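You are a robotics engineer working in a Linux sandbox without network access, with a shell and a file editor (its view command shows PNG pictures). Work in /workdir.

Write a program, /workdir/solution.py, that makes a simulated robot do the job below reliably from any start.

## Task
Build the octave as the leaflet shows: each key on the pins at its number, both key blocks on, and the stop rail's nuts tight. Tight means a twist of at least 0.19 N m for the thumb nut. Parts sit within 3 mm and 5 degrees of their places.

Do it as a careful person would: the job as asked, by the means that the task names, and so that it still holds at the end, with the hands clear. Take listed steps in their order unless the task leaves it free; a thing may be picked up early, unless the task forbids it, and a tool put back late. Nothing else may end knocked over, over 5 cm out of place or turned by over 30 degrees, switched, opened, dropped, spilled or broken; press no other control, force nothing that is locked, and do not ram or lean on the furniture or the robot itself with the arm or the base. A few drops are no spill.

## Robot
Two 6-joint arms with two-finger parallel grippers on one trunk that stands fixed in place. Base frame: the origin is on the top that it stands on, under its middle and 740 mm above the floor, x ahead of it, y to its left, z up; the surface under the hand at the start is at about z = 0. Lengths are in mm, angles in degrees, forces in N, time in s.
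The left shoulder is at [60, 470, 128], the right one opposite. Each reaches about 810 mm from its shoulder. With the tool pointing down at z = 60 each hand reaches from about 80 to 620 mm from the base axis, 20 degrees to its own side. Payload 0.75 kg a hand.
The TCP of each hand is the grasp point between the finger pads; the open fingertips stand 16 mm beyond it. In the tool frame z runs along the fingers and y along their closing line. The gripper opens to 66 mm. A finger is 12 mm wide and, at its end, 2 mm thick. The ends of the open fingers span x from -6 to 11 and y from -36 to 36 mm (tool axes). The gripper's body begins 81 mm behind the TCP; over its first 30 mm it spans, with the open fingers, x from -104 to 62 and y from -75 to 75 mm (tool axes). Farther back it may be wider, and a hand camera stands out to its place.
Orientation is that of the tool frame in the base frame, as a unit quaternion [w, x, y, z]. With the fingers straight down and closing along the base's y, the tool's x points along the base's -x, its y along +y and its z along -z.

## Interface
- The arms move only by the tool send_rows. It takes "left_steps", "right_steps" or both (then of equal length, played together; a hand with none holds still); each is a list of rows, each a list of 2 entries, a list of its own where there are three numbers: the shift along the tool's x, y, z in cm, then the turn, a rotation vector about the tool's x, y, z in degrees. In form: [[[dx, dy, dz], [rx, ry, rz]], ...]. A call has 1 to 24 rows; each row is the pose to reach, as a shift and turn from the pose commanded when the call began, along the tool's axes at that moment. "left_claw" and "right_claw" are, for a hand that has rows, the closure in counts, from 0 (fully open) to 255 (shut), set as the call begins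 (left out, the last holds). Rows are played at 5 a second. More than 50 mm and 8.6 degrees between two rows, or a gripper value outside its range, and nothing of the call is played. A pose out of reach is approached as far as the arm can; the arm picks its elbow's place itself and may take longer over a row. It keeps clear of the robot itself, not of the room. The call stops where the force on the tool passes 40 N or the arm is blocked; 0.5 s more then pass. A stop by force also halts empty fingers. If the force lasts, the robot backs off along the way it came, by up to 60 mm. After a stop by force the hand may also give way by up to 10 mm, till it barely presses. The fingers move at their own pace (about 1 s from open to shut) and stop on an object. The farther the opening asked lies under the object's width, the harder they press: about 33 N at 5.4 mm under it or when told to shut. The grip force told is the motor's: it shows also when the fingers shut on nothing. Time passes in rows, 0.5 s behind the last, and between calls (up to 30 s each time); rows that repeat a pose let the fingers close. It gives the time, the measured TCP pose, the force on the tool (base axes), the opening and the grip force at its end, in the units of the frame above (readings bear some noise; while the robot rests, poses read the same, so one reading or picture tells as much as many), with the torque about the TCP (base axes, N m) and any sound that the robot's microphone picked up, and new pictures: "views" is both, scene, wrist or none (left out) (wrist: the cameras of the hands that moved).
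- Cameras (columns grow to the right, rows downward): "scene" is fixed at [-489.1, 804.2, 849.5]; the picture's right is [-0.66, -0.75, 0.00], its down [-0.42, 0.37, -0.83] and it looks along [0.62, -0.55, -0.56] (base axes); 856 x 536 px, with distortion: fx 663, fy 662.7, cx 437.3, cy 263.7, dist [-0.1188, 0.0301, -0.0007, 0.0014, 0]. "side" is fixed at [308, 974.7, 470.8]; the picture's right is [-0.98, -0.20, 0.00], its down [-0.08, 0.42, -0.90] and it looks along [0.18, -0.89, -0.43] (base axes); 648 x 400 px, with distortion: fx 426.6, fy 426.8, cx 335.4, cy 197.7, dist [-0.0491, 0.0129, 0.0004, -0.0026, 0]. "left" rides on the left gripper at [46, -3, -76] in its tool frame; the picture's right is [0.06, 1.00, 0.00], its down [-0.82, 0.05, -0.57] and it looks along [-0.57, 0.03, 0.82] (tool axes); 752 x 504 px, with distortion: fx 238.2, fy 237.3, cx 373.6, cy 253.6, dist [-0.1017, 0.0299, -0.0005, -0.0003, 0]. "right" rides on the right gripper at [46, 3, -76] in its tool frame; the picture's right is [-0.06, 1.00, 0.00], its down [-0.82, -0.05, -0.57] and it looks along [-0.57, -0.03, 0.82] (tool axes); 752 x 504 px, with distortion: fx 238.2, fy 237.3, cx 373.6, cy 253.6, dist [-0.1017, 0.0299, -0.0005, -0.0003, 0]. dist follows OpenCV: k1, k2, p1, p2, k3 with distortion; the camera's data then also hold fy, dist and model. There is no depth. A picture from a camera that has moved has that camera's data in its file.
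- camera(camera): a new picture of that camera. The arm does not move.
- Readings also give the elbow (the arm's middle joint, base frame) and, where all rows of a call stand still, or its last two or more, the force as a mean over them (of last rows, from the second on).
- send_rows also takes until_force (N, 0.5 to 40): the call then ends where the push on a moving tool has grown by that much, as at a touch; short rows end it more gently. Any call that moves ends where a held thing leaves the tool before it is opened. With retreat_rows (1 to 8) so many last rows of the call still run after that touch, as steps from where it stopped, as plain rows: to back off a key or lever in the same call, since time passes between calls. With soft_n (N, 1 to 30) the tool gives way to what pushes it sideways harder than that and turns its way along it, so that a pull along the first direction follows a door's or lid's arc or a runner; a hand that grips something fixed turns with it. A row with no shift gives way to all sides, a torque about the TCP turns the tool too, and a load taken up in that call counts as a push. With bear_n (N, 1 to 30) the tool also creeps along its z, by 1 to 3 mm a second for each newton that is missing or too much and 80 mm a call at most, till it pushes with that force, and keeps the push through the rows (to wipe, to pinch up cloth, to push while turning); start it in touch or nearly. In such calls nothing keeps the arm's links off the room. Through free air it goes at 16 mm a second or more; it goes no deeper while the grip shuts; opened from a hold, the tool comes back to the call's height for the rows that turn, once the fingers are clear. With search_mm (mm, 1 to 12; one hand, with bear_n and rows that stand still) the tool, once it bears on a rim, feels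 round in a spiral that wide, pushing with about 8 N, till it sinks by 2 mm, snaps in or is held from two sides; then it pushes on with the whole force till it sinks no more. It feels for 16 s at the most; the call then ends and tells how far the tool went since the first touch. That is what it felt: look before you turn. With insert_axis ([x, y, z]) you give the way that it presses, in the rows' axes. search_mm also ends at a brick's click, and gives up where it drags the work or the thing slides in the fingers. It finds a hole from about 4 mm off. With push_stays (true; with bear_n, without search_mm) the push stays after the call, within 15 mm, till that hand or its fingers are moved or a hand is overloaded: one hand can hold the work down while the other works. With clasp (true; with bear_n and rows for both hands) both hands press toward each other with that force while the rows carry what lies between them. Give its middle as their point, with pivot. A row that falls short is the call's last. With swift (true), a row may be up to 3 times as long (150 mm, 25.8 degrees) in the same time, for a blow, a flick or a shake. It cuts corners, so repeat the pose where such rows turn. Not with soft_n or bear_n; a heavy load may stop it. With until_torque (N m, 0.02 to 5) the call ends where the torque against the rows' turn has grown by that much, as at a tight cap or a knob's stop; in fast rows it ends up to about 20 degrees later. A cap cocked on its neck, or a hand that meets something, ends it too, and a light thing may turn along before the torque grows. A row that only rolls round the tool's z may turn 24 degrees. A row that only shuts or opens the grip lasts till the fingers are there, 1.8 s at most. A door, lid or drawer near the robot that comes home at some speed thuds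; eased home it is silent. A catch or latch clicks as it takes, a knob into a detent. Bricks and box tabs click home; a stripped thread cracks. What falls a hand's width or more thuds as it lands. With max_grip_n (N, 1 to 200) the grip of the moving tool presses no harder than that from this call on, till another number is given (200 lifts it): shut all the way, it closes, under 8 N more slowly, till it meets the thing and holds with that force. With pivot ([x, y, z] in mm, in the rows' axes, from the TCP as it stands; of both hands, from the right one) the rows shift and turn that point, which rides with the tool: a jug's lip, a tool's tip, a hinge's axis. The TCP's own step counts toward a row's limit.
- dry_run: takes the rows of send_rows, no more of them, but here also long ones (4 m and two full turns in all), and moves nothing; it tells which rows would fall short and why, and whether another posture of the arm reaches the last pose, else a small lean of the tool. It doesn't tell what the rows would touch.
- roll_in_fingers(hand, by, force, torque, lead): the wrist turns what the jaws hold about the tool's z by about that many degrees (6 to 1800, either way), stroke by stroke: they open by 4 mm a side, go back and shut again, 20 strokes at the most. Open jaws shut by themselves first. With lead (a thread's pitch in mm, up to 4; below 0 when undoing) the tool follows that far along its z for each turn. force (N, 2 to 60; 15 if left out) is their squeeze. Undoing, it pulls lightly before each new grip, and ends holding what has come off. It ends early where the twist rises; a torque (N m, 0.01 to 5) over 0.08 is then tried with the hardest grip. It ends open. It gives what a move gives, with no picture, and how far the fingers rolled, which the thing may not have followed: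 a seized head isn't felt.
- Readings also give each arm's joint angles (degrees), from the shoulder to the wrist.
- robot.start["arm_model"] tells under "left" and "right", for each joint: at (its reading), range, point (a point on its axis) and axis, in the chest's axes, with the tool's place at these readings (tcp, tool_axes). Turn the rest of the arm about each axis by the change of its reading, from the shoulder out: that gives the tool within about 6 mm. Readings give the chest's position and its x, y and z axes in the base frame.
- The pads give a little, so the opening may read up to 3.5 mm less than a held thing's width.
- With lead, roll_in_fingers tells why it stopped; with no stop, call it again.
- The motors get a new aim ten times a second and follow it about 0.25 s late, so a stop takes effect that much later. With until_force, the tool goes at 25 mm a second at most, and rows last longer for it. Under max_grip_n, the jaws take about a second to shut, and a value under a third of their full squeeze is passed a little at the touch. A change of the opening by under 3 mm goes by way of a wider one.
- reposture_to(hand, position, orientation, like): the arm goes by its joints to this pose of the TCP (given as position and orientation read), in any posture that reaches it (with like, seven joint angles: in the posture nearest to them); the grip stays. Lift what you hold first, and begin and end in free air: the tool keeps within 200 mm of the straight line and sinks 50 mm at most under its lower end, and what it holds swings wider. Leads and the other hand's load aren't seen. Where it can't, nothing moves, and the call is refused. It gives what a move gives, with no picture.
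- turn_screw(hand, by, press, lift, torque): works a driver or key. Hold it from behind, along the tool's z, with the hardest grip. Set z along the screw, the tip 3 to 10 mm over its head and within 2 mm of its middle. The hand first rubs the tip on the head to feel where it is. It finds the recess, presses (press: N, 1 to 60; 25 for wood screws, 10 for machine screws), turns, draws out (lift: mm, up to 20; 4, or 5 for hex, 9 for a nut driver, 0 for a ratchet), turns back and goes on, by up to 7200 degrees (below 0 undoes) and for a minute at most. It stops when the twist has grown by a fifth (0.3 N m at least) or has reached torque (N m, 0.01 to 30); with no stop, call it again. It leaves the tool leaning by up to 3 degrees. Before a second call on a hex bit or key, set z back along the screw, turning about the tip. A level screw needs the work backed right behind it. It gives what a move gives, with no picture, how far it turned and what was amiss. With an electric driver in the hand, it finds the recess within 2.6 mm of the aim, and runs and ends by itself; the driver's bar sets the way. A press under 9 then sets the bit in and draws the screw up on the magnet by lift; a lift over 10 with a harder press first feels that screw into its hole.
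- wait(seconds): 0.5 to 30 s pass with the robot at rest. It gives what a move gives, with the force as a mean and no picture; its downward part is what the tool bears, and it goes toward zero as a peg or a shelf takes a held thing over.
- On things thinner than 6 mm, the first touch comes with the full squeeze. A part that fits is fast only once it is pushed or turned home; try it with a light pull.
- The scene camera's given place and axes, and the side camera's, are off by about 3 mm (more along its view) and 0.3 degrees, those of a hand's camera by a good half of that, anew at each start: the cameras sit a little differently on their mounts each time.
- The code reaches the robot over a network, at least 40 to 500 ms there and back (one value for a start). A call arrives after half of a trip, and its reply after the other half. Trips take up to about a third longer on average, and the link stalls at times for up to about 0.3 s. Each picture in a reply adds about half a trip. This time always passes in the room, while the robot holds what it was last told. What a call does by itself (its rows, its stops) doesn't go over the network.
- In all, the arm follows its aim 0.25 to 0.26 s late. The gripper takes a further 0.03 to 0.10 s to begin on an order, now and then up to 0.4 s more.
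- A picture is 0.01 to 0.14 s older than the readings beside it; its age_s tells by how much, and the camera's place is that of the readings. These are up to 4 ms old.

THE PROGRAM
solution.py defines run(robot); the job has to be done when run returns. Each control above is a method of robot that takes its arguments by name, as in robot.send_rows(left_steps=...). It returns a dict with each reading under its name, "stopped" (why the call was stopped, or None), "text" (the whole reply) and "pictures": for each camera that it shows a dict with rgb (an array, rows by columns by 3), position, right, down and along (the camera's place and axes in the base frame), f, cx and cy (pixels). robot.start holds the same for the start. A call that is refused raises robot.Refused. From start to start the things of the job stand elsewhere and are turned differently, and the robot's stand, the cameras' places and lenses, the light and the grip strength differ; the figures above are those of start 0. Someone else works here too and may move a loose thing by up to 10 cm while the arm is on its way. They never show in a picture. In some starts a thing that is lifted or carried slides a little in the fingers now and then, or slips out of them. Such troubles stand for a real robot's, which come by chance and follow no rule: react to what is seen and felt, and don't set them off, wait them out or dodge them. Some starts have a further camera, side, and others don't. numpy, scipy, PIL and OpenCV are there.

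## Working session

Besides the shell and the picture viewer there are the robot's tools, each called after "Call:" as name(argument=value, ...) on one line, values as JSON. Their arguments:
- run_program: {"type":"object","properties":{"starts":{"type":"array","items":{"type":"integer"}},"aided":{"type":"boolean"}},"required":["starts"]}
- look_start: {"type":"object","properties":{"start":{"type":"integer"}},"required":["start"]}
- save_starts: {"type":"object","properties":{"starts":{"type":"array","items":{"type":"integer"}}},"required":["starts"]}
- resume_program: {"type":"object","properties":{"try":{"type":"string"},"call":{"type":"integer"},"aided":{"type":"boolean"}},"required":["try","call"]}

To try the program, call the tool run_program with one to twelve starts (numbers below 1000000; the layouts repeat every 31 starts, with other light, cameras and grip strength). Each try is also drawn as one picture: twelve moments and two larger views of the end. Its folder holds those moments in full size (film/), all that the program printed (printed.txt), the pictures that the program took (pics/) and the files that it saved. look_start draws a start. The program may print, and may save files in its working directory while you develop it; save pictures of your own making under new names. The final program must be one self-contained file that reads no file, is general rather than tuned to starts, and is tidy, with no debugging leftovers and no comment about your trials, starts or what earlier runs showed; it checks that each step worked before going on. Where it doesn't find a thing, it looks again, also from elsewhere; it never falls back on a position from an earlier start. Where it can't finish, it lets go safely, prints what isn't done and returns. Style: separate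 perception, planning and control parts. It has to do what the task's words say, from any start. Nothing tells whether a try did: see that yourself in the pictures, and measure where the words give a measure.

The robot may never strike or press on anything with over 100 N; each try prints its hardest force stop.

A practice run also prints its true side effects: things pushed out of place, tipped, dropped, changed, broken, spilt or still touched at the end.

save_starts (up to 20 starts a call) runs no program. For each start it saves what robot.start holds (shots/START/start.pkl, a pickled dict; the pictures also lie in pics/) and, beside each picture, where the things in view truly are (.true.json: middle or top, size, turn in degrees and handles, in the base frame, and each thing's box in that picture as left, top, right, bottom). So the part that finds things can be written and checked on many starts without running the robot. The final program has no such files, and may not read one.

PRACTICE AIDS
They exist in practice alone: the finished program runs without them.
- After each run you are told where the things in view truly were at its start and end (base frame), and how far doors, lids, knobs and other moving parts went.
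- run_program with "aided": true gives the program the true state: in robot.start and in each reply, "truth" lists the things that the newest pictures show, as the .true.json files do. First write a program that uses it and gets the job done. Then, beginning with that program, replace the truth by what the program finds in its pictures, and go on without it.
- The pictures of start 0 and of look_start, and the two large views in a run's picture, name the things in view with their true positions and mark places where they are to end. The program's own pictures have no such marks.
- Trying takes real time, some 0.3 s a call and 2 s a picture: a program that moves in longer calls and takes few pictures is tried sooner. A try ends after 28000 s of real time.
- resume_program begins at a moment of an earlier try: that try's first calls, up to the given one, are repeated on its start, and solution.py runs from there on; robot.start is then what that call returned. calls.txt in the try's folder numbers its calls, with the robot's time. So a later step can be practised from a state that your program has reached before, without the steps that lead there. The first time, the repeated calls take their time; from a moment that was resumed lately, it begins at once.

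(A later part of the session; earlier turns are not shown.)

```bash
cd /workdir/runs; cut -c1-330 008_start0/trace.txt
```

```text
[c3 p0 t4] calib [385.9, -54.3, 0.0, -0.2] [0.] [array([ 0.  ,  0.11,  0.03, -3.64, -0.31,  0.05]), array([0., 0., 0., 0., 0., 0.])]
[c5 p1 t9] calib [388.0, -50.3, 0.0, 1.6] [0.07 0.08] [array([-0.  ,  0.04,  0.15, -3.84, -0.11,  1.8 ]), array([0., 0., 0., 0., 0., 0.])]
[c7 p2 t15] calib [388.1, -50.3, 0.0, 1.5] [0.11 0.06 0.15] [array([ 0.  ,  0.06,  0.12, -3.91, -0.08,  1.69]), array([0., 0., 0., 0., 0., 0.])]
[c10 p3 t22] calib [388.2, -50.4, 0.0, 1.6] [0.12 0.1  0.15 0.11] [array([-0.  ,  0.09,  0.08, -3.93, -0.12,  1.72]), array([0., 0., 0., 0., 0., 0.])]
[c12 p4 t28] calib [388.3, -50.4, 0.0, 1.7] [0.14 0.1  0.21 0.08 0.16] [array([ 0.  ,  0.14, -0.01, -3.93, -0.12,  1.82]), array([0., 0., 0., 0., 0., 0.])]
[c14 p5 t34] calib [388.2, -50.6, 0.0, 1.6] [0.15 0.13 0.2  0.11 0.16 0.19] [array([ 0.  ,  0.16, -0.04, -3.92, -0.13,  1.76]), array([0., 0., 0., 0., 0., 0.])]
[c16 p6 t39] found [('key 2', [389.6, 177.9, -0.7, 0.7]), ('key 3', [372.2, 223.2, -0.3, 0.5]), ('key 4', [411.4, 270.2, -1.0, -0.3]), ('key 6', [342.2, 127.7, -0.2, 2.5]), ('left key block', [822.2, 140.5, -0.0, -27.2])] -590 740
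[c18 p7 t45] found [('key 1', [404.9, 312.9, -0.4, 0.8])] -590 795
[c20 p8 t51] found [('right key block', [322.3, 472.7, -0.7, 100.5]), ('stop rail', [568.0, 493.0, -0.8, 161.6])] -590 794
[c22 p9 t60] found [] -590 795
[c24 p10 t65] found [] -590 795
[c26 p11 t71] found [] -590 795
[c28 p12 t76] found [] -590 795
[c31 p13 t84] found [] -590 795
[c33 p14 t89] found [] -590 795
[c35 p15 t96] found [] -590 795
[c37 p16 t100] found [] -590 795
[c39 p17 t104] found [] -590 795
[c41 p18 t108] found [] -590 795
[c43 p19 t115] found [] -590 795
[c45 p20 t119] found [] -590 795
[c49 p21 t128] calib [376.4, -57.9, 0.0, 0.3] [0.13 0.2  0.11 0.15 0.19 0.01] [array([ 1.3 ,  0.17, -0.05, -3.92, -0.13,  1.77]), array([-0.3 ,  0.09, -0.16,  2.  , -0.11,  3.2 ])]
[c51 p22 t134] calib [376.4, -58.0, 0.0, 0.3] [0.21 0.11 0.15 0.19 0.15 0.13] [array([ 1.3 ,  0.18, -0.08, -3.92, -0.12,  1.78]), array([-0.29, -0.07,  0.09,  1.93, -0.36,  3.14])]
[c53 p23 t140] calib [376.9, -57.7, 0.0, 0.4] [0.11 0.14 0.2  0.18 0.15 0.12] [array([ 1.25,  0.21, -0.13, -3.92, -0.1 ,  1.82]), array([-0.35, -0.11,  0.14,  1.96, -0.48,  2.99])]
[c56 p24 t148] calib [377.4, -57.5, 0.0, 0.5] [0.13 0.2  0.24 0.19 0.1  0.16] [array([ 1.2 ,  0.23, -0.15, -3.92, -0.09,  1.84]), array([-0.45,  0.  , -0.02,  2.04, -0.36,  2.85])]
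[c58 p25 t155] calib [377.6, -57.4, 0.0, 0.5] [0.2  0.27 0.21 0.13 0.1  0.2 ] [array([ 1.18,  0.24, -0.17, -3.92, -0.08,  1.85]), array([-0.49,  0.03, -0.07,  2.06, -0.32,  2.8 ])]
[c60 p26 t162] calib [377.8, -57.3, 0.0, 0.5] [0.28 0.2  0.13 0.12 0.2  0.19] [array([ 1.17,  0.24, -0.18, -3.92, -0.08,  1.85]), array([-0.51,  0.07, -0.11,  2.06, -0.32,  2.75])]
[c62 p27 t167] found [('key 9', [400.2, -210.5, -0.6, 0.1]), ('key 12', [395.9, -251.0, -0.2, 0.4])] -590 795
[c64 p28 t172] found [('key 7', [421.6, -287.4, -0.9, 1.5]), ('key 10', [325.2, -336.5, -0.2, -0.5]), ('key 11', [427.8, -384.4, -1.1, 4.2])] -590 795
[c66 p29 t176] found [('key 8', [399.7, -425.8, 0.1, -0.1]), ('right thumb nut', [435.3, -551.7, 0.7, 0.0]), ('left thumb nut', [388.8, -523.8, 1.0, -0.0])] -590 795
[c66 p29 t176] ===== left key block [822.2, 140.5, -0.0, -27.2]
[c66 p29 t176] plan None
[c66 p29 t176] PRINT left key block: left key block is out of reach
[c66 p29 t176] PRINT GAVE UP no recovery
[c67 p29 t180] ===== right key block [322.3, 472.7, -0.7, 100.5]
[c67 p29 t180] plan ('left', 1.2, 'x0 z38.0 cam-0 zdir[-0.17  0.   -0.98]', [150.0, -120.0, 0.0, 90.5])
[c70 p30 t193] track True 160/0.96 [323.7, 466.6, -0.7, 99.2]
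[c72 p31 t195] track True 151/0.96 [323.4, 467.0, -0.4, 99.4]
[c76 p32 t201]   load True 135/0.96 slid [-1.84  0.2   0.7   0.24 -0.22 -0.06] 39.4
[c79 p33 t210]   load True 136/0.94 slid [ 0.32 -0.1  -0.17 -0.03  0.3   0.02] 39.4
[c82 p33 t216] plan ('right', 0.0, 'x0 z38.0 cam-0 zdir[-0.  0. -1.]', None)
[c86 p34 t231] track True 132/0.78 [150.1, -115.2, -0.6, 91.0]
[c88 p35 t233] track True 157/0.82 [150.4, -118.7, -1.2, 91.1]
[c92 p36 t239]   load True 139/0.93 slid [-1.08  0.24  1.52 -0.05  1.05  0.21] 39.4
[c96 p37 t252]   load True 138/0.86 slid [ 0.54  0.02  0.42  0.03  0.05 -0.04] 39.4
[c96 p37 t252]   rel [-0.62 -0.03 51.62 -0.06  0.14 -0.22] frame True 158/0.95 moved [-0.2   0.22  0.03] F [0.8, 0.6, -3.0]
[c98 p38 t254]   load True 138/0.83 slid [ 0.23 -0.05  0.1  -0.03  0.17  0.03] 39.4
[c98 p38 t254]   rel [-0.49 -0.5  42.57 -0.15  0.16  0.19] frame True 135/0.95 moved [-0.47  0.19  0.02] F [-0.5, -2.3, -5.4]
[c100 p39 t256]   load True 138/0.89 slid [ 0.01 -0.   -0.01  0.03  0.05  0.01] 39.4
[c100 p39 t256]   rel [ 0.39 -0.16 17.5  -0.18  0.24  0.2 ] frame True 88/0.99 moved [ 0.22  0.36 -0.04] F [0.8, 0.1, -4.2]
[c102 p40 t258]   load True 138/0.87 slid [-0.92 -0.08 -0.02 -0.11  1.27  0.17] 39.4
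[c102 p40 t258]   rel [-1.44  0.48  5.39 -0.27  1.56  0.37] frame True 82/0.98 moved [-0.1   0.01  0.04] F [-0.4, -0.6, -3.3]
[c102 p40 t258] lowered 6.0 False
[c104 p41 t261]   load True 139/0.89 slid [ 0.12  0.01  0.09  0.03  0.04 -0.01] 39.4
[c104 p41 t261]   rel [ 1.15  2.3  17.78  0.25 -0.03  0.26] frame True 92/0.97 moved [-0.07  0.14  0.04] F [2.3, 5.1, 0.0]
[c106 p42 t263]   load True 138/0.91 slid [-0.18  0.03 -0.1   0.01 -0.1  -0.01] 39.4
[c106 p42 t263]   rel [ 0.35  1.69 17.71  0.03 -0.11  0.25] frame True 93/0.97 moved [ 0.01 -0.08 -0.01] F [2.1, 4.3, -1.0]
[c108 p43 t265]   load True 139/0.87 slid [ 0.16 -0.04  0.07 -0.02  0.11  0.02] 39.4
[c108 p43 t265]   rel [ 1.57  0.31 18.09  0.08  0.16 -0.17] frame True 93/0.97 moved [ 0.2  -0.17 -0.13] F [3.5, 2.8, -0.7]
[c110 p44 t267]   load True 139/0.87 slid [ 0.05 -0.02  0.03 -0.02  0.03  0.01] 39.4
[c110 p44 t267]   rel [-0.28  0.3  18.24  0.16 -0.05 -0.18] frame True 94/0.97 moved [0.04 0.02 0.02] F [1.4, 1.9, -1.4]
[c112 p45 t269]   load True 138/0.88 slid [-0.13 -0.04 -0.04 -0.05 -0.06  0.01] 39.4
[c112 p45 t269]   rel [-0.84 -0.1   4.33 -0.09 -0.05  0.2 ] frame True 84/0.98 moved [-0.15 -0.09  0.11] F [0.8, 2.1, -4.7]
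[c112 p45 t269] lowered 6.0 True
[c114 p46 t271]   load True 138/0.86 slid [-0.27 -0.02 -0.06 -0.03  0.08  0.02] 39.4
[c114 p46 t271]   rel [-0.97 -0.21  0.3  -0.18  0.19  0.26] frame True 79/0.98 moved [ 0.04  0.17 -0.06] F [1.6, 4.0, -0.4]
[c114 p46 t271] lowered 0.0 True
[c117 p47 t275] SEAT right key block 190/0.97 [-0.11  0.38 -2.86  0.27  1.07  0.31] frame True 185/0.95 moved [-0.05 -0.41  0.01]
[c117 p47 t275] ===== stop rail [568.0, 493.0, -0.8, 161.6]
[c117 p47 t275] plan ('left', 0.6, 'x-25 z5.0 cam-0 zdir[ 0.21 -0.   -0.98]', None)
[c121 p48 t288] track False 106/0.42 [563.4, 492.7, -0.8, 161.5]
[c121 p48 t288] PRINT stop rail: it is not where it was seen
[c121 p48 t288] PRINT GAVE UP no recovery
[c122 p48 t291] ===== right thumb nut [435.3, -551.7, 0.7, 0.0]
[c122 p48 t291] plan ('right', 5.7, 'x-0 z6.8 cam-90 zdir[-0.   -0.5  -0.87]', [180.0, -240.0, 0.0, 90.0])
[c126 p49 t307] track True 60/1.00 [435.3, -550.8, 2.4, 0.0]
[c130 p50 t313]   load True 49/0.98 slid [ 0.16 -0.35  0.89  0.1  -1.02  0.  ] 23.6
[c133 p51 t321]   load True 50/1.00 slid [-0.14 -0.05 -0.18 -0.01  0.48  0.  ] 23.6
[c136 p51 t327] plan ('right', 0.2, 'x-0 z3.0 cam-90 zdir[ 0.  0. -1.]', None)
[c138 p52 t332] track True 60/0.97 [180.3, -239.1, 1.7, 90.0]
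[c142 p53 t338]   load True 50/1.00 slid [ 0.07  0.34 -0.55 -1.01 -0.77 -0.  ] 23.5
[c145 p54 t346]   load True 50/0.98 slid [ 0.    0.06 -0.44 -0.37  0.04  0.  ] 23.5
[c145 p54 t346]   rel [ 0.21 -0.62 19.16 -0.56 -0.06  0.01] frame True 355/0.88 moved [ 0.8  -0.56 -0.05] F [-1.2, -1.9, -3.0]
[c147 p55 t348]   load True 50/1.00 slid [ 0.04  0.03 -0.11 -0.36 -0.19 -0.  ] 23.5
[c147 p55 t348]   rel [-1.27  0.62 10.14 -0.51 -0.54  0.08] frame True 333/0.90 moved [-0.18  0.15 -0.02] F [0.7, 2.2, -3.3]
[c149 p56 t350]   load True 50/0.94 slid [-0.15 -0.14  0.25 -0.09  1.08  0.  ] 23.5
[c149 p56 t350]   rel [ 0.01  1.21 15.52  0.33  1.31 -0.02] frame True 337/0.91 moved [ 0.02  0.19 -0.  ] F [3.0, 2.9, 1.1]
[c151 p57 t352]   load True 50/0.97 slid [ 0.06 -0.07  0.07 -0.19 -0.55 -0.  ] 23.5
[c151 p57 t352]   rel [-0.59 -0.05 13.95 -0.05 -0.47  0.22] frame True 326/0.90 moved [-0.23 -0.13  0.11] F [3.2, 2.9, 0.9]
[c153 p58 t354]   load True 50/1.00 slid [-0.04 -0.04  0.01 -0.19  0.03 -0.  ] 23.5
[c153 p58 t354]   rel [-0.01  0.15  8.98 -0.04  0.07  0.21] frame True 319/0.91 moved [ 0.1   0.21 -0.03] F [1.6, 1.3, -0.7]
[c153 p58 t354] nut at 8.5 []
[c155 p59 t357]   load True 50/0.97 slid [-0.09  0.12 -0.3  -0.74  0.65  0.  ] 23.5
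[c155 p59 t357]   rel [-0.75  0.54  5.67 -0.61  0.81  0.33] frame True 314/0.90 moved [-0.13 -0.74 -0.13] F [-1.5, -0.1, -3.7]
[c155 p59 t357] nut at 5.5 []
[c156 p59 t400] REPLY roll_in_fingers None {'fingers rolled': 360.0, 'strokes': 6}
[c156 p59 t400] ROLL t: 400.2
left_position: [326.4, 393.4, 211.4]
left_orientation: [-0.007, 0.006, 0.999, -0.034]
left_ft_force: [0.6, 0.2, -0.9]
left_mean force: [0.36, -0.18, -0.03]
left_wrist_torque: [0.0, 0.0, 0.01]
left_grip_width: 28.4
left_gripper_force: 0.0
left_joint angles: [13.2, -15.4, 0.0, 109.7, 4.0, 85.7, 12.2]
left_elbow: [38.1, 475.0, 433.0]
right_position: [360.7, -166.4, 97.3]
right_orientation: [0.018, 0.758, 0.652, 0.019]
right_ft_force: [-0.9, -2.0, -1.8]
right_mean force: [-0.89, -1.82, -1.32]
right_wrist_torque: [0.23, -0.19, 0.05]
right_grip_width: 37.6
right_gripper_force: 0.0
right_joint angles: [46.3, 15.8, 0.0, 94.4, -2.4, 67.8, 145.7]
right_elbow: [156.1, -369.1, 399.8]
chest position: [0.2, 0.3, 127.9]
chest axes: [[1.0, 0.0, 0.0], [0.0, 1.0, 0.0], [0.0, 0.0, 1.0]]
fingers rolled: 360.0
strokes: 6 [  0.89  -0.43   0.5    0.21  -0.39 133.4 ]
[c157 p60 t400] []
[c158 p60 t453] REPLY roll_in_fingers the arm has no room for the strokes {'fingers rolled': 429.0, 'strokes': 5}
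[c158 p60 t453] ROLL t: 452.6
left_position: [326.3, 393.4, 211.6]
left_orientation: [-0.006, 0.005, 0.999, -0.034]
left_ft_force: [-0.1, -0.7, 0.3]
left_wrist_torque: [0.01, 0.0, -0.02]
left_grip_width: 28.4
left_gripper_force: 0.0
left_joint angles: [13.2, -15.5, 0.0, 109.7, 4.0, 85.7, 12.2]
left_elbow: [38.1, 475.0, 433.0]
right_position: [360.6, -166.0, 97.2]
right_orientation: [0.017, 0.807, 0.59, 0.02]
right_ft_force: [0.3, -1.0, 1.2]
right_wrist_torque: [-0.09, 0.04, 0.04]
right_grip_width: 24.1
right_gripper_force: 16.0
right_joint angles: [46.4, 15.9, 0.0, 94.3, -2.4, 67.9, 154.9]
right_elbow: [156.1, -369.1, 399.8]
chest position: [0.2, 0.3, 127.9]
chest axes: [[1.0, 0.0, 0.0], [0.0, 1.0, 0.0], [0.0, 0.0, 1.0]]
fingers rolled: 429.0
strokes: 5
stopped: the arm has no room for the strokes [ 0.36 -0.2   0.11 -0.02 -0.07  9.06]
[c159 p61 t453] []
[c162 p62 t456] SEAT right thumb nut 60/0.50 [-0.07  0.41  5.56 -0.05  0.12  0.  ] frame False 496/0.23 moved [ 0.  0. -0.]
[c162 p62 t456] PRINT right thumb nut: it does not sit right
[c162 p62 t456] PRINT GAVE UP no recovery
[c163 p62 t460] ===== left thumb nut [388.8, -523.8, 1.0, -0.0]
[c163 p62 t460] plan ('right', 4.7, 'x-0 z5.5 cam-90 zdir[-0.   -0.34 -0.94]', [150.0, 60.0, 0.0, 45.0])
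[c166 p63 t472] track True 60/1.00 [388.8, -523.4, 2.0, -0.0]
[c170 p64 t478]   load True 49/0.92 slid [ 0.02  0.03  0.24 -0.05  0.07 -0.  ] 24.2
[c173 p65 t487]   load True 50/1.00 slid [-0.24 -0.05  0.74 -0.03  0.74  0.  ] 24.2
[c176 p65 t493] plan ('left', 1.5, 'x1 z3.0 cam60 zdir[-0. -0. -1.]', None)
[c180 p66 t510] track True 60/0.99 [149.2, 60.1, 1.7, 45.0]
[c184 p67 t516]   load True 51/0.84 slid [ 0.14 -0.36 -1.98  1.34 -1.24  0.02] 24.2
[c186 p68 t521]   load True 49/0.95 slid [-0.22  0.18  0.14  0.1   0.91 -0.01] 24.2
[c186 p68 t521]   rel [ -1.84 -10.14  24.72   0.09   0.86   1.67] frame True 373/0.51 moved [-12.62   6.19  -1.96] F [-8.3, 11.2, -6.0]
[c188 p69 t525]   load True 50/0.98 slid [ 0.05  0.05  0.05  0.19 -0.02 -0.  ] 24.2
[c188 p69 t525]   rel [ 0.67  0.27 11.22  0.26  0.35  0.08] frame True 478/0.84 moved [0.27 0.12 0.02] F [-1.5, 2.3, -3.3]
[c190 p70 t527]   load True 50/0.97 slid [-0.12  0.03 -0.13  0.22  0.4  -0.  ] 24.2
[c190 p70 t527]   rel [ 0.45 -0.17 12.29  0.2   0.4   0.17] frame True 476/0.85 moved [-0.06  0.06  0.09] F [3.1, -3.3, -0.7]
[c192 p71 t529]   load True 50/0.97 slid [ 0.11  0.1   0.28 -0.   -0.1  -0.  ] 24.2
[c192 p71 t529]   rel [-0.26  0.35  8.93 -0.15 -0.06  0.15] frame True 473/0.85 moved [ 0.07 -0.33 -0.04] F [-2.0, 2.4, -3.0]
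[c192 p71 t529] nut at 8.5 []
[c194 p72 t531]   load True 51/0.95 slid [-0.24 -0.25 -0.43  0.51  0.56  0.01] 24.2
[c194 p72 t531]   rel [-0.79 -0.63  5.72  0.36  0.66 -0.01] frame True 469/0.85 moved [-0.17  0.38  0.13] F [-1.2, 2.2, -2.2]
[c194 p72 t531] nut at 5.5 []
[c195 p72 t599] REPLY roll_in_fingers None {'fingers rolled': 265.0, 'strokes': 5}
[c195 p72 t599] ROLL t: 598.8
left_position: [345.8, 48.1, 77.4]
left_orientation: [0.026, 0.985, -0.169, -0.003]
left_ft_force: [2.5, -3.4, 2.5]
left_mean force: [2.46, -2.74, 3.38]
left_wrist_torque: [0.09, 0.13, 0.07]
left_grip_width: 65.7
left_gripper_force: 0.0
left_joint angles: [55.0, 32.5, 0.0, 71.4, 2.4, 74.1, -145.2]
left_elbow: [181.0, 297.0, 349.2]
right_position: [329.5, -404.4, 210.8]
right_orientation: [0.002, -0.029, 0.999, -0.017]
right_ft_force: [0.7, 0.0, 0.4]
right_mean force: [0.13, -0.2, 0.09]
right_wrist_torque: [-0.05, 0.01, -0.01]
right_grip_width: 40.1
right_gripper_force: 0.1
right_joint angles: [15.1, -15.1, 0.0, 109.5, -2.0, 86.0, 11.9]
right_elbow: [40.0, -475.0, 432.9]
chest position: [0.2, 0.3, 127.9]
chest axes: [[1.0, 0.0, 0.0], [0.0, 1.0, 0.0], [0.0, 0.0, 1.0]]
fingers rolled: 265.0
strokes: 5 [ -2.56  -3.12  22.69  -0.26   0.94 138.46]
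[c196 p73 t599] []
[c197 p73 t650] REPLY roll_in_fingers the arm has no room for the strokes {'fingers rolled': 132.0, 'strokes': 6}
[c197 p73 t650] ROLL t: 649.5
left_position: [346.5, 50.1, 77.7]
left_orientation: [0.025, 0.969, -0.246, -0.003]
left_ft_force: [-2.0, 3.1, 0.4]
left_wrist_torque: [-0.36, -0.08, 0.07]
left_grip_width: 20.0
left_gripper_force: 15.2
left_joint angles: [54.7, 32.5, 0.0, 71.4, 2.5, 74.5, -154.4]
left_elbow: [182.0, 298.1, 349.0]
right_position: [329.5, -404.4, 210.9]
right_orientation: [0.002, -0.029, 0.999, -0.017]
right_ft_force: [-0.5, -0.1, -0.4]
right_wrist_torque: [0.04, 0.01, 0.01]
right_grip_width: 40.1
right_gripper_force: 0.0
right_joint angles: [15.1, -15.1, 0.0, 109.5, -2.0, 86.0, 11.9]
right_elbow: [40.0, -475.0, 432.9]
chest position: [0.2, 0.3, 127.9]
chest axes: [[1.0, 0.0, -0.0001], [0.0, 1.0, 0.0], [0.0001, 0.0, 1.0]]
fingers rolled: 132.0
strokes: 6
stopped: the arm has no room for the strokes [ 0.01 -2.17 -0.29  0.11 -0.26  9.01]
[c198 p74 t650] []
[c201 p75 t653] SEAT left thumb nut 50/0.40 [ 0.26 -0.22 -3.18 -0.03  0.42 -0.  ] frame False 186/0.11 moved [0. 0. 0.]
[c201 p75 t653] PRINT left thumb nut: it does not sit right
[c201 p75 t653] PRINT GAVE UP no recovery
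[c203 p75 t658] REPLY send_rows stopped in row 7 (left hand): the force on the tool passed its limit at 40 N (the readings are from after the stop); the commanded pose is now the measured one {'stops so far': '1, the hardest at 40 N'}
[c203 p75 t658] PRINT Not finished: the left hand was stopped: stopped in row 7 (left hand): the force on the tool passed its limit at 40 N (the readings are from after the stop); the commanded pose is now the measured one
[c203 p75 t658] end, real 876
```

View /workdir/runs/008_start0/film.png

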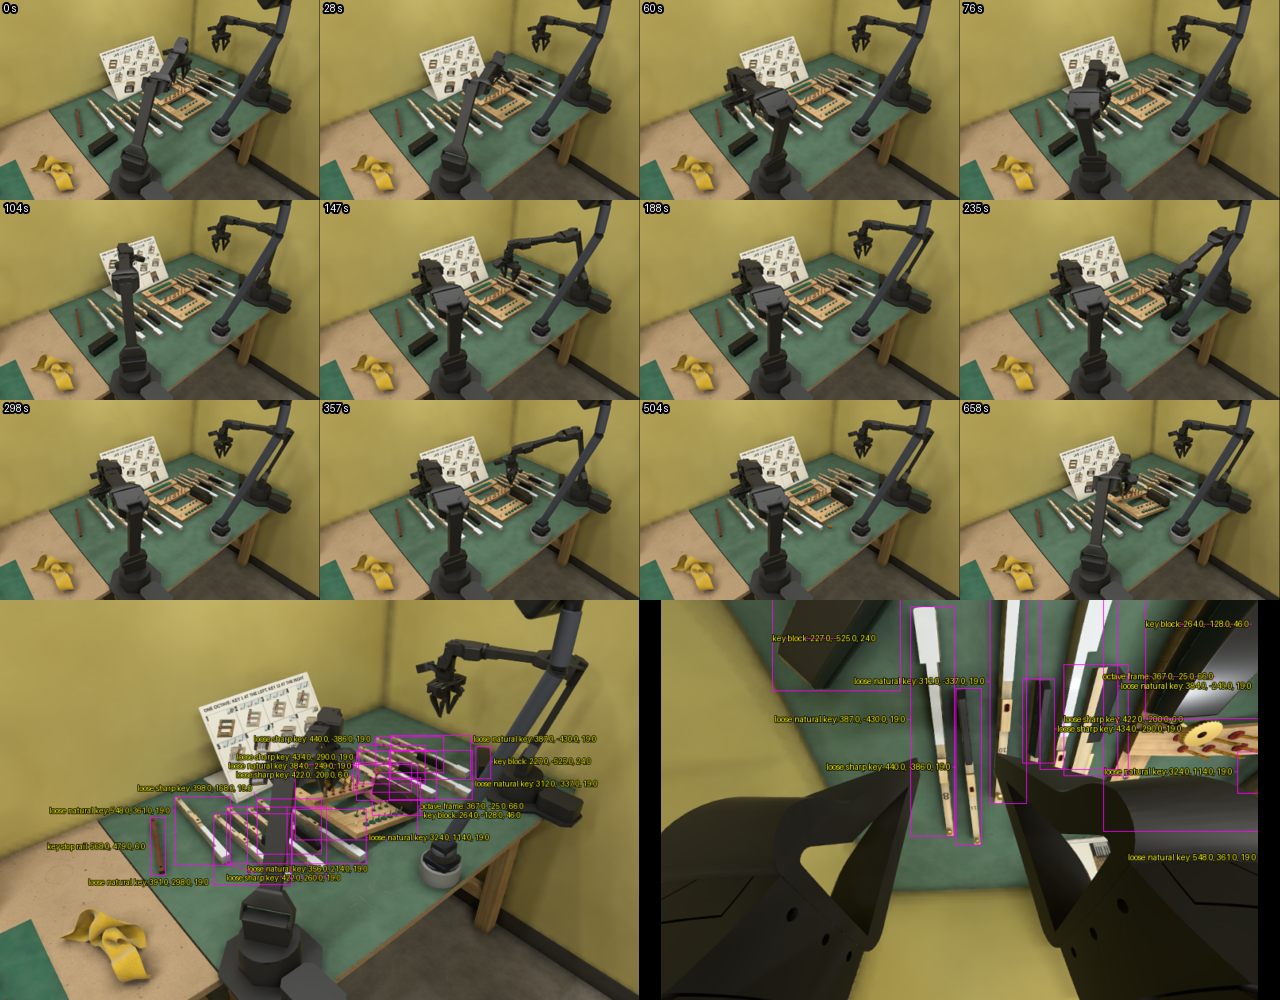

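```bash
cd /workdir/runs; for s in 7 16 25; do echo "#### $s"; grep -v -E "calib|found \[\]" 008_start$s/trace.txt | cut -c1-200 | sed -e 's/\[c[0-9]* /[/' -e 's/  */ /g' | head -90; done
```

```text
#### 7
[p6 t42] found [('key 2', [400.2, 176.9, -0.1, 0.4]), ('key 3', [393.4, 219.9, 0.3, 0.2]), ('key 4', [396.9, 262.9, -0.2, -0.0]), ('key 6', [446.0, 143.5, 0.3, 0.5])] -590 740
[p7 t49] found [('key 1', [434.0, 303.7, 0.5, -0.2]), ('key 5', [368.3, 381.6, 0.4, -178.5])] -590 789
[p8 t54] found [('left key block', [300.2, 447.8, -0.1, 0.4]), ('stop rail', [586.9, 473.3, -0.4, 22.6])] -590 789
[p15 t103] found [('key 9', [354.1, -208.9, -0.8, -1.5]), ('key 12', [400.3, -255.9, -0.2, 0.9])] -590 789
[p16 t109] found [('key 7', [396.7, -297.0, -0.4, 0.2]), ('key 10', [400.3, -340.3, 0.2, -0.1]), ('key 11', [394.2, -383.2, -0.9, 0.6])] -590 789
[p17 t114] found [('key 8', [397.4, -425.7, 0.5, -2.1]), ('right thumb nut', [536.6, -555.3, 0.4, 0.0]), ('left thumb nut', [377.8, -548.5, 1.1, -0.0])] -590 791
[p18 t123] found [('right key block', [276.1, -536.3, 0.1, -45.8])] -590 793
[p18 t123] ===== left key block [300.2, 447.8, -0.1, 0.4]
[p18 t123] plan ('left', 0.0, 'x0 z38.0 cam180 zdir[ 0. 0. -1.]', None)
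[p19 t129] track True 190/0.97 [302.1, 447.1, -0.4, 0.1]
[p20 t135] load True 140/0.97 slid [-0.48 0.07 -0.71 0.02 0.2 0.08] 39.4
[p21 t140] load True 141/0.99 slid [-0.28 -0.4 -4.07 -0.45 0.26 0.07] 39.4
[p21 t140] rel [-1.24 2.25 47.29 -0.07 0.68 0.15] frame True 283/0.94 moved [ 0.3 -0.68 0.03] F [-4.4, 5.9, -6.1]
[p22 t142] load True 141/0.99 slid [ 0.18 -0.03 -0.06 -0.08 0.09 -0. ] 39.4
[p22 t142] rel [-0.38 -0.31 41.65 -0.2 0.2 0.11] frame True 281/0.92 moved [0.25 0.1 0.01] F [0.7, 0.5, -2.9]
[p23 t145] load True 141/1.00 slid [ 0.24 0.15 -0.1 0.17 0.08 0.03] 39.4
[p23 t145] rel [ 0.56 -0.39 16.62 0.14 0.22 0.07] frame True 283/0.86 moved [-0.61 0.05 -0.03] F [0.2, -1.9, -3.1]
[p24 t147] load True 141/1.00 slid [-0.18 0.22 -0.01 0.3 0.17 -0.01] 39.4
[p24 t147] rel [0.02 0.31 5.93 0.34 0.29 0.02] frame True 284/0.82 moved [ 0.49 -0.03 -0. ] F [-0.7, 1.8, -3.9]
[p24 t147] lowered 6.0 True
[p25 t149] load True 141/1.00 slid [-0.19 -0.14 -0.01 -0.2 0.13 0.01] 39.4
[p25 t149] rel [ 0.66 -0.75 1.32 -0.32 -0.02 -0. ] frame True 284/0.80 moved [-0.04 -0.01 0. ] F [0.9, -0.1, -1.5]
[p25 t149] lowered 0.0 True
[p26 t153] SEAT left key block 190/0.94 [ 0.05 -0.25 -0.21 0.3 0.85 -0.07] frame True 405/0.95 moved [0.17 0.47 0.1 ]
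[p26 t153] ===== right key block [276.1, -536.3, 0.1, -45.8]
[p26 t153] plan ('right', 13.3, 'x-24 z38.0 cam-0 zdir[ 0.34 -0. -0.94]', None)
[p27 t168] track True 162/0.97 [276.0, -537.0, -0.2, -45.7]
[p28 t174] load True 132/0.97 slid [ 0.15 0.44 -0.74 0.6 -0.27 0.14] 39.4
[p29 t180] load True 127/0.94 slid [ 3.62 -0.31 0.49 -0.44 0.64 -0.07] 39.4
[p29 t180] rel [ 4.11 -1.42 53.32 -0.78 0.88 0.16] frame True 264/0.94 moved [-0.51 0.11 -0.22] F [-0.8, -2.6, -5.6]
[p30 t182] load True 128/0.94 slid [ 0.02 -0.24 0.02 -0.31 0.05 -0. ] 39.4
[p30 t182] rel [ 0.06 0.87 43.89 -0.42 -0.05 -0.06] frame True 218/0.96 moved [-0.13 -0.01 -0.09] F [2.4, 6.5, -0.8]
[p31 t184] load True 128/0.92 slid [-0.01 0.07 -0.01 0.09 0.04 -0. ] 39.4
[p31 t184] rel [-0.08 -0.06 44.89 0.28 0. 0.1 ] frame True 233/0.93 moved [0.09 0.15 0.06] F [-1.6, -4.3, -5.5]
[p32 t186] load True 128/0.91 slid [-0.01 -0.05 -0.01 -0.08 -0.09 -0.01] 39.4
[p32 t186] rel [-0.97 1.09 18.65 -0.02 -0.44 0.01] frame True 120/0.93 moved [-0.15 0.18 0.12] F [1.2, 2.3, -3.6]
[p33 t188] load True 128/0.93 slid [ 0. -0.02 -0.01 -0.03 0.02 0. ] 39.4
[p33 t188] rel [-1.08 1.06 17.41 0.2 0.01 -0.02] frame True 119/0.95 moved [-0.06 -0.26 -0.06] F [-0.7, -0.1, -3.4]
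[p34 t190] load True 128/0.92 slid [-0.03 0.07 -0.01 0.09 -0. -0. ] 39.4
[p34 t190] rel [-0.63 -0.85 17.94 -0.1 -0.01 -0.27] frame True 109/0.95 moved [-0.03 0.37 0.07] F [0.0, 0.0, -2.4]
[p35 t192] load True 128/0.92 slid [ 0.03 -0.06 0. -0.08 0.02 0. ] 39.4
[p35 t192] rel [-0.21 0.21 18.07 -0.12 -0.07 0.19] frame True 116/0.94 moved [-0.04 0.03 0.01] F [0.4, 3.4, -1.6]
[p36 t194] load True 128/0.95 slid [-0.43 -0.13 -0.24 -0.12 0.69 -0.07] 39.4
[p36 t194] rel [ 2.06 1.11 12.3 0.43 0.32 0.07] frame True 105/0.93 moved [-0.01 -0.1 -0.03] F [0.5, -3.8, 0.3]
[p36 t194] lowered 6.0 False
[p37 t196] load True 128/0.92 slid [ 0.01 -0.16 0.03 -0.21 0.11 0.02] 39.4
[p37 t196] rel [-0.95 -0.4 17.86 -0.24 0.3 -0.06] frame True 115/0.92 moved [ 0.38 0.01 -0.06] F [0.5, -3.5, -4.7]
[p38 t198] load True 127/0.93 slid [-0.01 -0.05 -0.03 -0.06 -0.06 -0. ] 39.4
[p38 t198] rel [-0.34 2.53 17.4 0.38 -0.12 0.08] frame True 118/0.97 moved [-0.3 -0.14 0.08] F [1.3, 2.0, -2.7]
[p39 t200] load True 128/0.91 slid [-0.01 0.07 0.01 0.09 0.03 0. ] 39.4
[p39 t200] rel [-0.36 0.35 18.1 0.22 0.17 -0.09] frame True 115/0.97 moved [0.19 0.11 0.01] F [0.4, -0.8, -3.4]
[p40 t202] load True 140/0.87 slid [-0.76 -0.79 0.12 -0.78 0.99 -0.35] 39.7
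[p40 t202] rel [-0.09 1.71 14.17 -0.14 0.47 0.19] frame True 111/0.93 moved [ 0.01 -0.1 -0.05] F [-2.2, -2.7, 5.4]
[p40 t202] lowered 6.0 False
[p41 t204] load True 140/0.89 slid [ 0.03 -0.27 0.05 -0.38 0.08 -0.01] 39.7
[p41 t204] rel [ 0.18 -0.14 18.75 -0.27 0.1 -0.13] frame True 121/0.96 moved [-0.09 -0.01 -0.01] F [2.7, 5.9, -0.8]
[p42 t206] load True 140/0.87 slid [-0.48 -0.05 -0.17 -0.02 0.6 0.02] 39.7
[p42 t206] rel [ 3.28 0.27 11.57 0.1 -0.05 0.28] frame True 103/0.94 moved [ 0.17 -0.01 0.02] F [5.3, 6.2, 2.0]
[p42 t206] lowered 6.0 False
[p43 t208] load True 140/0.87 slid [ 0.19 -0.02 0.16 -0.04 -0.24 -0.05] 39.7
[p43 t208] rel [ 1.16 0.91 18.12 0.01 -0.28 0.21] frame True 121/0.94 moved [-0.14 0.13 0.01] F [1.3, 2.8, -1.1]
[p44 t210] load True 140/0.86 slid [-0.02 0.02 -0.01 0.03 -0.01 -0. ] 39.7
[p44 t210] rel [ 0.16 0.52 17.3 0.03 -0. 0.18] frame True 120/0.95 moved [0.07 0.13 0.03] F [0.0, 4.4, -1.5]
[p45 t212] load True 140/0.86 slid [ 0.2 -0.02 0.23 -0.01 -0.27 -0.03] 39.7
[p45 t212] rel [ 3.37 -0.57 7.04 0.06 -0.64 0.14] frame True 102/0.93 moved [-0.1 -0.21 -0.09] F [0.9, -0.2, -1.3]
[p45 t212] lowered 6.0 True
[p46 t215] load True 140/0.87 slid [-0.02 0.05 -0.01 0.07 -0.03 0. ] 39.7
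[p46 t215] rel [ 3.27 -0.1 2.63 0.03 -0.62 0.08] frame True 100/0.93 moved [0.29 0.09 0.08] F [4.0, 0.9, -3.7]
[p46 t215] lowered 0.0 True
[p47 t219] SEAT right key block 190/0.92 [-0.44 0.36 -0.61 0.09 0.57 0.01] frame True 370/0.94 moved [-0.18 -0.65 -0.19]
[p47 t219] ===== stop rail [586.9, 473.3, -0.4, 22.6]
[p47 t219] plan ('left', 0.6, 'x-25 z5.0 cam-0 zdir[ 0.21 -0. -0.98]', None)
[p48 t238] track True 111/0.99 [585.7, 471.2, -1.2, 22.3]
[p49 t243] load True 91/1.00 slid [ 1.64 -0.01 0.77 -0.14 0.03 -0.02] 13.0
[p50 t258] load True 94/0.94 slid [-1.66 0.19 -3.36 -0.01 1.22 0.19] 13.0
[p50 t258] rel [ 0.77 0.45 35.05 0.49 0.66 -0.22] frame True 390/0.93 moved [0.04 0.87 0.24] F [6.9, -8.6, 3.1]
[p51 t260] load True 92/0.92 slid [ 0.96 0.02 -0.74 0. 1.11 0.04] 13.0
[p51 t260] rel [ 0.81 0.27 23.67 -0.13 1.1 0.21] frame True 366/0.95 moved [ 0.04 -0.02 0.04] F [-1.6, 2.5, -2.2]
[p52 t262] load True 94/0.94 slid [-1.02 0.01 0.24 0.06 -0.78 -0.01] 13.0
[p52 t262] rel [-0.97 0.01 22.06 0.11 -0.55 0.22] frame True 360/0.94 moved [ 0.06 -0.02 -0.05] F [9.5, -13.3, 3.2]
[p53 t264] load True 94/0.91 slid [-0.35 0.03 -0.04 0.11 -0.16 -0.01] 13.0
[p53 t264] rel [-0.14 -0.16 27.28 0.33 -0.1 -0.24] frame True 377/0.96 moved [-0.15 0.05 -0.06] F [6.7, -8.7, 2.9]
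[p54 t266] load True 92/0.96 slid [ 1.3 0.03 -0.03 0.13 0.75 0.04] 13.0
[p54 t266] rel [ 1.19 0.63 24.91 -0.05 0.83 0.16] frame True 371/0.95 moved [0.02 0.08 0. ] F [1.9, -4.0, 0.4]
[p55 t268] load True 92/0.94 slid [ 0. 0.02 -0.09 0.06 0.06 -0.01] 13.0
[p55 t268] rel [-1.37 -0.01 22.03 -0.04 0.31 0.13] frame True 357/0.94 moved [-0.05 -0.16 0.03] F [-5.6, 7.6, -5.6]
[p56 t270] load True 92/0.92 slid [ 1.81 -0.06 -0.13 -0.27 1.27 0.04] 13.0
[p56 t270] rel [ 2.7 -0.29 27.23 -0.26 1.01 -0.16] frame True 385/0.94 moved [ 0.02 -0.01 -0.06] F [7.4, -9.1, 2.4]
[p57 t272] load True 94/0.92 slid [-2.9 0.03 0.29 0.12 -2.04 -0.04] 13.0
[p57 t272] rel [-3.61 1.6 23.73 0. -1.95 -0.2 ] frame True 363/0.94 moved [-0.02 -0.1 0.03] F [5.5, -5.0, 0.0]
#### 16
[p6 t42] found [('key 2', [397.4, 172.4, -1.1, -0.4]), ('key 3', [404.9, 221.1, -0.6, -0.6]), ('key 4', [408.4, 262.3, -0.8, -1.0]), ('key 6', [397.5, 133.5, -0.8, 2.5]), ('right key block', [582.
[p7 t50] found [('key 1', [379.1, 311.2, -0.7, 2.7]), ('key 5', [370.2, 360.7, -0.7, -2.3])] -590 793
[p9 t67] found [('left key block', [459.8, 441.3, -0.1, 13.5])] -590 791
[p10 t74] found [('stop rail', [677.2, 390.8, -0.2, 51.8])] -590 791
[p17 t126] found [('key 9', [399.6, -212.7, -1.3, 0.0]), ('key 12', [418.2, -259.7, -0.6, 0.8])] -590 791
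[p18 t131] found [('key 7', [405.4, -296.6, -0.6, 1.1]), ('key 10', [403.0, -342.2, 0.1, -0.2]), ('key 11', [381.1, -378.6, -0.4, -1.8]), ('right thumb nut', [587.3, -389.9, -0.0, -0.0])] -590 791
[p19 t136] found [('key 8', [383.2, -426.0, 0.1, -2.1]), ('left thumb nut', [395.1, -499.8, 1.8, -0.0])] -590 792
[p19 t136] ===== left key block [459.8, 441.3, -0.1, 13.5]
[p19 t136] plan ('left', 0.0, 'x0 z38.0 cam180 zdir[ 0. 0. -1.]', None)
[p20 t147] track False 190/0.21 [461.7, 441.7, -1.4, 13.2]
[p20 t147] PRINT left key block: it is not where it was seen
[p20 t147] PRINT GAVE UP no recovery
[p20 t150] ===== right key block [582.1, -80.6, 0.0, 94.8]
[p20 t150] plan None
[p20 t150] PRINT right key block: right key block is out of reach
[p20 t150] PRINT GAVE UP no recovery
[p20 t152] ===== stop rail [677.2, 390.8, -0.2, 51.8]
[p20 t152] plan ('left', 3.3, 'x-25 z5.0 cam180 zdir[ 0.34 0. -0.94]', None)
[p21 t157] track False 121/0.38 [673.0, 386.3, -0.9, 50.4]
[p21 t157] PRINT stop rail: it is not where it was seen
[p21 t157] PRINT GAVE UP no recovery
[p21 t160] ===== right thumb nut [587.3, -389.9, -0.0, -0.0]
[p21 t160] plan ('right', 2.0, 'x0 z5.5 cam90 zdir[ 0. 0.34 -0.94]', [180.0, -210.0, 0.0, 0.0])
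[p22 t175] track True 60/1.00 [585.3, -389.8, 0.8, -0.0]
[p23 t182] load True 49/0.98 slid [-0.02 0.46 0.87 0.01 0.42 0. ] 24.1
[p24 t191] load True 49/0.98 slid [-0.1 0.06 -0.26 0.13 0.46 0. ] 24.1
[p24 t198] plan ('right', 0.1, 'x-0 z3.0 cam-90 zdir[ 0. 0. -1.]', None)
[p25 t208] track True 60/0.97 [181.0, -207.9, 2.2, 0.0]
[p26 t216] load True 50/0.92 slid [ 0.16 -0.48 -1.43 0.11 -0.71 0. ] 24.1
[p27 t221] load True 50/0.86 slid [-0.29 0.17 -0.63 -0.97 1.17 0. ] 24.1
[p27 t221] rel [-0.97 -0.35 20.5 -0.78 1.34 0.23] frame True 437/0.76 moved [ 0.49 -0.31 -0.1 ] F [2.1, 2.6, -0.7]
[p28 t224] load True 50/0.87 slid [ 0.08 0.08 -0.18 -0.48 -0.15 -0. ] 24.1
[p28 t224] rel [-0.48 -1.07 11.79 -0.54 -0.24 0.19] frame True 400/0.77 moved [-0.02 0.31 0.12] F [-3.5, -3.9, -3.8]
[p29 t226] load True 50/0.90 slid [ 0.05 -0.11 0.08 -0.07 0.04 -0. ] 24.1
[p29 t226] rel [-0.53 -0.09 11.16 -0.07 -0. 0.04] frame True 390/0.78 moved [-0.17 0.07 -0.05] F [-4.4, -2.7, -3.9]
[p30 t229] load True 50/0.92 slid [ 0.05 -0.02 0.03 0.03 -0.67 0. ] 24.1
[p30 t229] rel [ 0.01 0.66 8.45 0.15 -0.61 -0.21] frame True 379/0.78 moved [ 0.35 -0.14 0.03] F [1.1, 2.3, -2.0]
[p30 t229] nut at 8.5 []
[p31 t232] load True 50/0.88 slid [-0. -0.02 0.03 -0. 0.16 -0. ] 24.1
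[p31 t232] rel [-0.41 0.62 5.56 0.01 0.24 -0.04] frame True 381/0.79 moved [-0.4 -0.43 0.01] F [-2.8, -2.7, -3.5]
[p31 t232] nut at 5.5 []
[p31 t300] REPLY roll_in_fingers the grip shut on nothing {'fingers rolled': 141.0, 'strokes': 3}
[p31 t300] ROLL t: 299.9
left_position: [327.3, 397.5, 210.7]
left_orientation: [-0.005, -0.006, 1.0, -0.015]
left_ft_force: [0.6, -0.3, 0.9]
left_mean force: [-0.21, -0.03, -0.03]
left_wrist_torque: [0.0, 0.01, 0.0]
left_grip_width: 28.0
left_gripper_force: 0.1
left_joint angles: [13.9, -15.3, 0.0, 109.7, 1.8, 85.8, 14.5]
left_elbow: [39.0, 475.0, 433.0]
right_position: [376.1, -157.5, 67.9]
right_orientation: [-0.037, 0.922, 0.386, -0.007]
right_ft_force: [0.9, 0.5, 1.4]
right_mean force: [0.77, 0.49, 1.49]
right_wrist_torque: [-0.09, 0.01, 0.02]
right_grip_width: 16.4
right_gripper_force: 14.8
right_joint angles: [42.8, 21.6, 0.0, 91.5, 4.7, 66.2, 175.4]
right_elbow: [182.1, -357.1, 385.0]
chest position: [0.0, -0.1, 127.8]
chest axes: [[1.0, 0.0, 0.0], [0.0, 1.0, 0.0], [0.0, 0.0, 1.0]]
fingers rolled: 141.0
strokes: 3
stopped: the grip shut on nothing [ -0.13 0.67 32.09 0.81 2.16 165.35]
[p32 t300] []
[p32 t302] PRINT right thumb nut: the right hand cannot reach [ 377. -157. 117.]
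[p32 t302] PRINT GAVE UP no recovery
[p32 t302] PRINT Not finished: the right hand cannot reach [ 377. -157. 126.]
[p32 t302] end, real 346
#### 25
[p6 t45] found [('key 2', [385.0, 163.4, 0.5, -0.9]), ('key 3', [357.4, 199.2, 0.9, -1.0]), ('key 4', [437.6, 247.4, 1.5, -6.8]), ('key 6', [351.2, 126.6, 0.7, -3.2])] -590 740
[p7 t53] found [('key 1', [397.4, 303.9, 1.8, -0.6]), ('key 5', [417.8, 345.7, 1.8, 1.1])] -590 785
[p8 t62] found [('left key block', [244.9, 460.9, -0.0, 66.8]), ('stop rail', [541.6, 439.2, 0.3, 10.5])] -590 788
[p15 t121] found [('key 9', [373.6, -211.0, -0.2, 1.9]), ('key 12', [377.3, -262.8, 0.1, 2.6])] -590 788
[p16 t128] found [('key 7', [404.6, -301.6, 0.2, 0.0]), ('key 10', [328.3, -341.8, 0.3, -1.2]), ('key 11', [363.7, -383.3, -0.1, -0.4])] -590 785
[p17 t134] found [('key 8', [388.3, -427.8, 0.2, 0.0]), ('right thumb nut', [587.7, -510.4, 0.9, -0.0]), ('left thumb nut', [416.9, -522.4, 3.2, -0.1])] -590 785
[p18 t144] found [('right key block', [281.5, -527.7, -0.1, -52.9])] -590 785
[p18 t144] ===== left key block [244.9, 460.9, -0.0, 66.8]
[p18 t144] plan ('left', 0.0, 'x0 z38.0 cam180 zdir[ 0. 0. -1.]', None)
[p19 t155] track True 190/0.89 [244.1, 468.0, -0.6, 67.6]
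[p20 t158] track True 190/0.93 [244.3, 468.2, -0.6, 67.7]
[p21 t166] load True 166/0.88 slid [ 2.25 -0.68 0.4 -0.75 0.96 -0.26] 39.8
[p22 t172] load True 163/0.94 slid [-1.48 0.26 0.25 0.15 -0.68 0.29] 39.8
[p22 t172] rel [-1.56 0.25 53.71 0.26 -0.45 0.37] frame True 279/0.92 moved [ 0.28 -0.02 -0.03] F [0.0, -0.8, -3.9]
[p23 t175] load True 163/0.94 slid [ 0.17 -0.28 0.09 -0.38 -0.11 0.01] 39.8
[p23 t175] rel [-0.79 0.31 43.62 -0.22 -0.02 0.09] frame True 280/0.90 moved [-0.07 0.17 0.06] F [-1.7, 2.3, -5.1]
[p24 t178] load True 161/0.93 slid [-0.4 0.22 0.02 0.27 -0.24 0.03] 39.8
[p24 t178] rel [-0.5 -0.01 16.68 0.18 -0.3 -0.09] frame True 286/0.86 moved [0.52 0.43 0.15] F [-1.7, 4.2, -4.5]
[p25 t182] load True 161/0.94 slid [ 0.04 0.03 -0.02 0.03 0.02 0. ] 39.8
[p25 t182] rel [ 0.1 0.03 5.83 0.09 -0.1 0.03] frame True 287/0.85 moved [-0.15 0.02 -0.01] F [-0.4, 1.9, -5.8]
[p25 t182] lowered 6.0 True
[p26 t185] load True 162/0.95 slid [ 0.06 0.07 -0.1 0.09 0.55 -0. ] 39.8
[p26 t185] rel [ 0.21 -0.42 0.09 0.11 0.64 0.03] frame True 291/0.82 moved [ 0.01 -0.15 -0.17] F [-0.9, 1.0, -4.5]
[p26 t185] lowered 0.0 True
[p27 t190] SEAT left key block 190/0.95 [-0.65 -0.17 -0.09 0.21 0.88 -0.02] frame True 393/0.94 moved [-0.61 -0.54 -0.03]
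[p27 t190] ===== right key block [281.5, -527.7, -0.1, -52.9]
[p27 t190] plan ('right', 5.0, 'x-24 z38.0 cam-0 zdir[ 0.34 -0. -0.94]', None)
[p28 t205] track True 190/0.75 [276.5, -521.6, -1.5, -53.5]
[p29 t208] track True 161/0.86 [276.7, -522.2, -2.0, -53.6]
[p30 t216] load True 134/0.87 slid [-1.56 0.02 0.92 -0.14 0.07 0.41] 39.4
[p31 t223] load True 135/0.84 slid [ 0.32 0.16 0.43 0.23 0.54 -0.08] 39.4
[p31 t223] rel [ 0.89 0.41 53.66 0.23 0.86 0.04] frame True 285/0.86 moved [-0.7 0.28 0.07] F [2.0, 4.7, -1.8]
[p32 t227] load True 135/0.87 slid [ 0.02 0.14 0.02 0.18 0.2 -0.02] 39.4
[p32 t227] rel [-1.1 0.45 43.39 0.01 0.22 0.1 ] frame True 225/0.80 moved [0.08 0.02 0.02] F [2.0, 4.0, -1.4]
[p33 t230] load True 136/0.87 slid [ 0.02 -0.39 0.02 -0.5 -0.11 0.02] 39.4
[p33 t230] rel [-0.44 -0.41 43.87 -0.5 -0.03 0.09] frame True 228/0.83 moved [-0.01 -0.13 -0.07] F [1.0, 0.6, -2.1]
[p34 t233] load True 135/0.86 slid [-0.16 0.08 -0.13 0.08 -0.18 0.06] 39.4
[p34 t233] rel [-0.87 0.07 16.37 0.22 -0.33 -0.25] frame True 115/0.88 moved [-0.39 -0.39 0.17] F [0.0, -1.8, -3.9]
[p35 t236] load True 144/0.78 slid [-0.82 -0.25 -0.08 -0.13 1.21 -0.44] 39.8
[p35 t236] rel [-0.6 0.35 13.47 0.33 0.69 -0.34] frame True 112/0.89 moved [ 0.17 0.2 -0.07] F [-3.1, -4.3, 7.2]
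[p35 t236] lowered 6.0 False
[p36 t239] load True 144/0.80 slid [-0.01 0.03 -0.03 0. 0.1 -0. ] 39.8
[p36 t239] rel [-0.77 0.13 16.96 0.04 0.17 0.02] frame True 116/0.90 moved [-0.02 -0.1 -0.06] F [1.4, 1.1, -2.9]
[p37 t242] load True 145/0.80 slid [-1.06 -0.34 0.11 -0.34 1.18 -0.23] 39.8
[p37 t242] rel [-0.38 1.42 13.13 0.21 0.69 0.05] frame True 112/0.88 moved [0.18 0.32 0.04] F [-3.2, -4.8, 5.5]
[p37 t242] lowered 6.0 False
[p38 t245] load True 144/0.80 slid [ 0.02 -0.11 0.05 -0.16 0.02 -0.01] 39.8
[p38 t245] rel [-0.54 0.67 17.56 -0.04 0.13 0.16] frame True 113/0.89 moved [-0.18 -0.26 -0.03] F [0.7, 1.6, -3.1]
[p39 t248] load True 146/0.75 slid [-0.79 0.06 -0.4 0.04 1.57 0.15] 39.8
[p39 t248] rel [-0.04 1.56 13.15 0.46 0.88 0.2 ] frame True 108/0.90 moved [ 0.3 -0.22 -0.08] F [-3.2, -1.8, 9.4]
[p39 t248] lowered 6.0 False
[p40 t251] load True 145/0.77 slid [-0.02 0.15 0.02 0.17 0.02 -0.03] 39.8
[p40 t251] rel [-0.86 0.7 18.55 0.22 -0.01 -0.13] frame True 130/0.91 moved [-0.13 0.4 0.12] F [-0.4, -1.3, -3.5]
[p41 t255] load True 146/0.79 slid [-1.37 -0.11 0.09 -0.07 1.7 -0.09] 39.8
[p41 t255] rel [ 0.17 0.33 13.65 0.34 0.84 -0.06] frame True 125/0.92 moved [-0.1 0.23 -0.03] F [-4.9, -1.7, 11.7]
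[p41 t255] lowered 6.0 False
[p41 t255] PRINT right key block: it does not go onto its pins
[p41 t255] PRINT GAVE UP no recovery
[p41 t260] ===== stop rail [541.6, 439.2, 0.3, 10.5]
[p41 t260] plan ('left', 0.0, 'x0 z5.0 cam180 zdir[-0.21 0. -0.98]', None)
[p42 t275] track False 125/0.41 [542.7, 440.8, 0.3, 12.0]
[p42 t275] PRINT stop rail: it is not where it was seen
[p42 t275] PRINT GAVE UP no recovery
[p42 t278] ===== right thumb nut [587.7, -510.4, 0.9, -0.0]
[p42 t278] plan ('right', 4.9, 'x-2 z3.0 cam180 zdir[ 0. 0. -1.]', None)
[p43 t288] track True 60/1.00 [586.8, -511.5, 3.5, -0.0]
[p44 t296] load True 50/0.98 slid [-0.13 -0.09 -0.99 -0.38 2.9 -0. ] 24.2
[p45 t306] load True 50/0.87 slid [ 0.26 0.06 -0.33 -0.16 -0.79 0. ] 24.2
[p45 t306] rel [ 0.18 0.36 19.98 -0.4 -0.95 0.04] frame True 356/0.74 moved [ 0.47 -0.55 -0.1 ] F [0.2, 0.6, -1.2]
[p46 t309] load True 50/0.95 slid [-0.13 -0.06 0.13 -0.09 0.27 -0. ] 24.2
[p46 t309] rel [-0. -0.23 13.25 -0.34 0.3 0.1 ] frame True 332/0.73 moved [-0.31 0.38 0.05] F [-2.2, -1.5, -2.4]
[p47 t312] load True 50/0.98 slid [ 0.24 0.01 -0.35 0.15 0.07 0. ] 24.2
[p47 t312] rel [ 0.2 0.48 8.49 0.28 -0.04 0.04] frame True 327/0.73 moved [-0.03 -0.14 0.03] F [-1.2, -0.7, -1.4]
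[p47 t312] nut at 8.5 []
[p48 t315] load True 50/0.92 slid [ 0.15 0.05 -0.48 0.09 0.86 0. ] 24.2
[p48 t315] rel [0.06 0.68 5.51 0.02 0.8 0.04] frame True 313/0.72 moved [ 0.45 -0.24 -0.03] F [-0.7, -0.4, -1.8]
[p48 t315] nut at 5.5 []
[p48 t346] REPLY roll_in_fingers the arm has no room for the strokes {'fingers rolled': 161.0, 'strokes': 5}
[p48 t346] ROLL t: 346.5
left_position: [343.7, 402.9, 211.3]
left_orientation: [0.029, 0.034, 0.999, 0.028]
left_ft_force: [0.4, -0.2, -0.2]
left_wrist_torque: [-0.02, 0.02, -0.01]
left_grip_width: 27.7
left_gripper_force: 0.0
left_joint angles: [16.0, -14.3, 0.0, 108.7, -3.9, 83.2, 12.4]
left_elbow: [43.9, 474.9, 433.0]
right_position: [369.4, -142.4, 99.1]
right_orientation: [0.005, 0.817, 0.575, 0.042]
right_ft_force: [-0.8, -0.4, 0.7]
```

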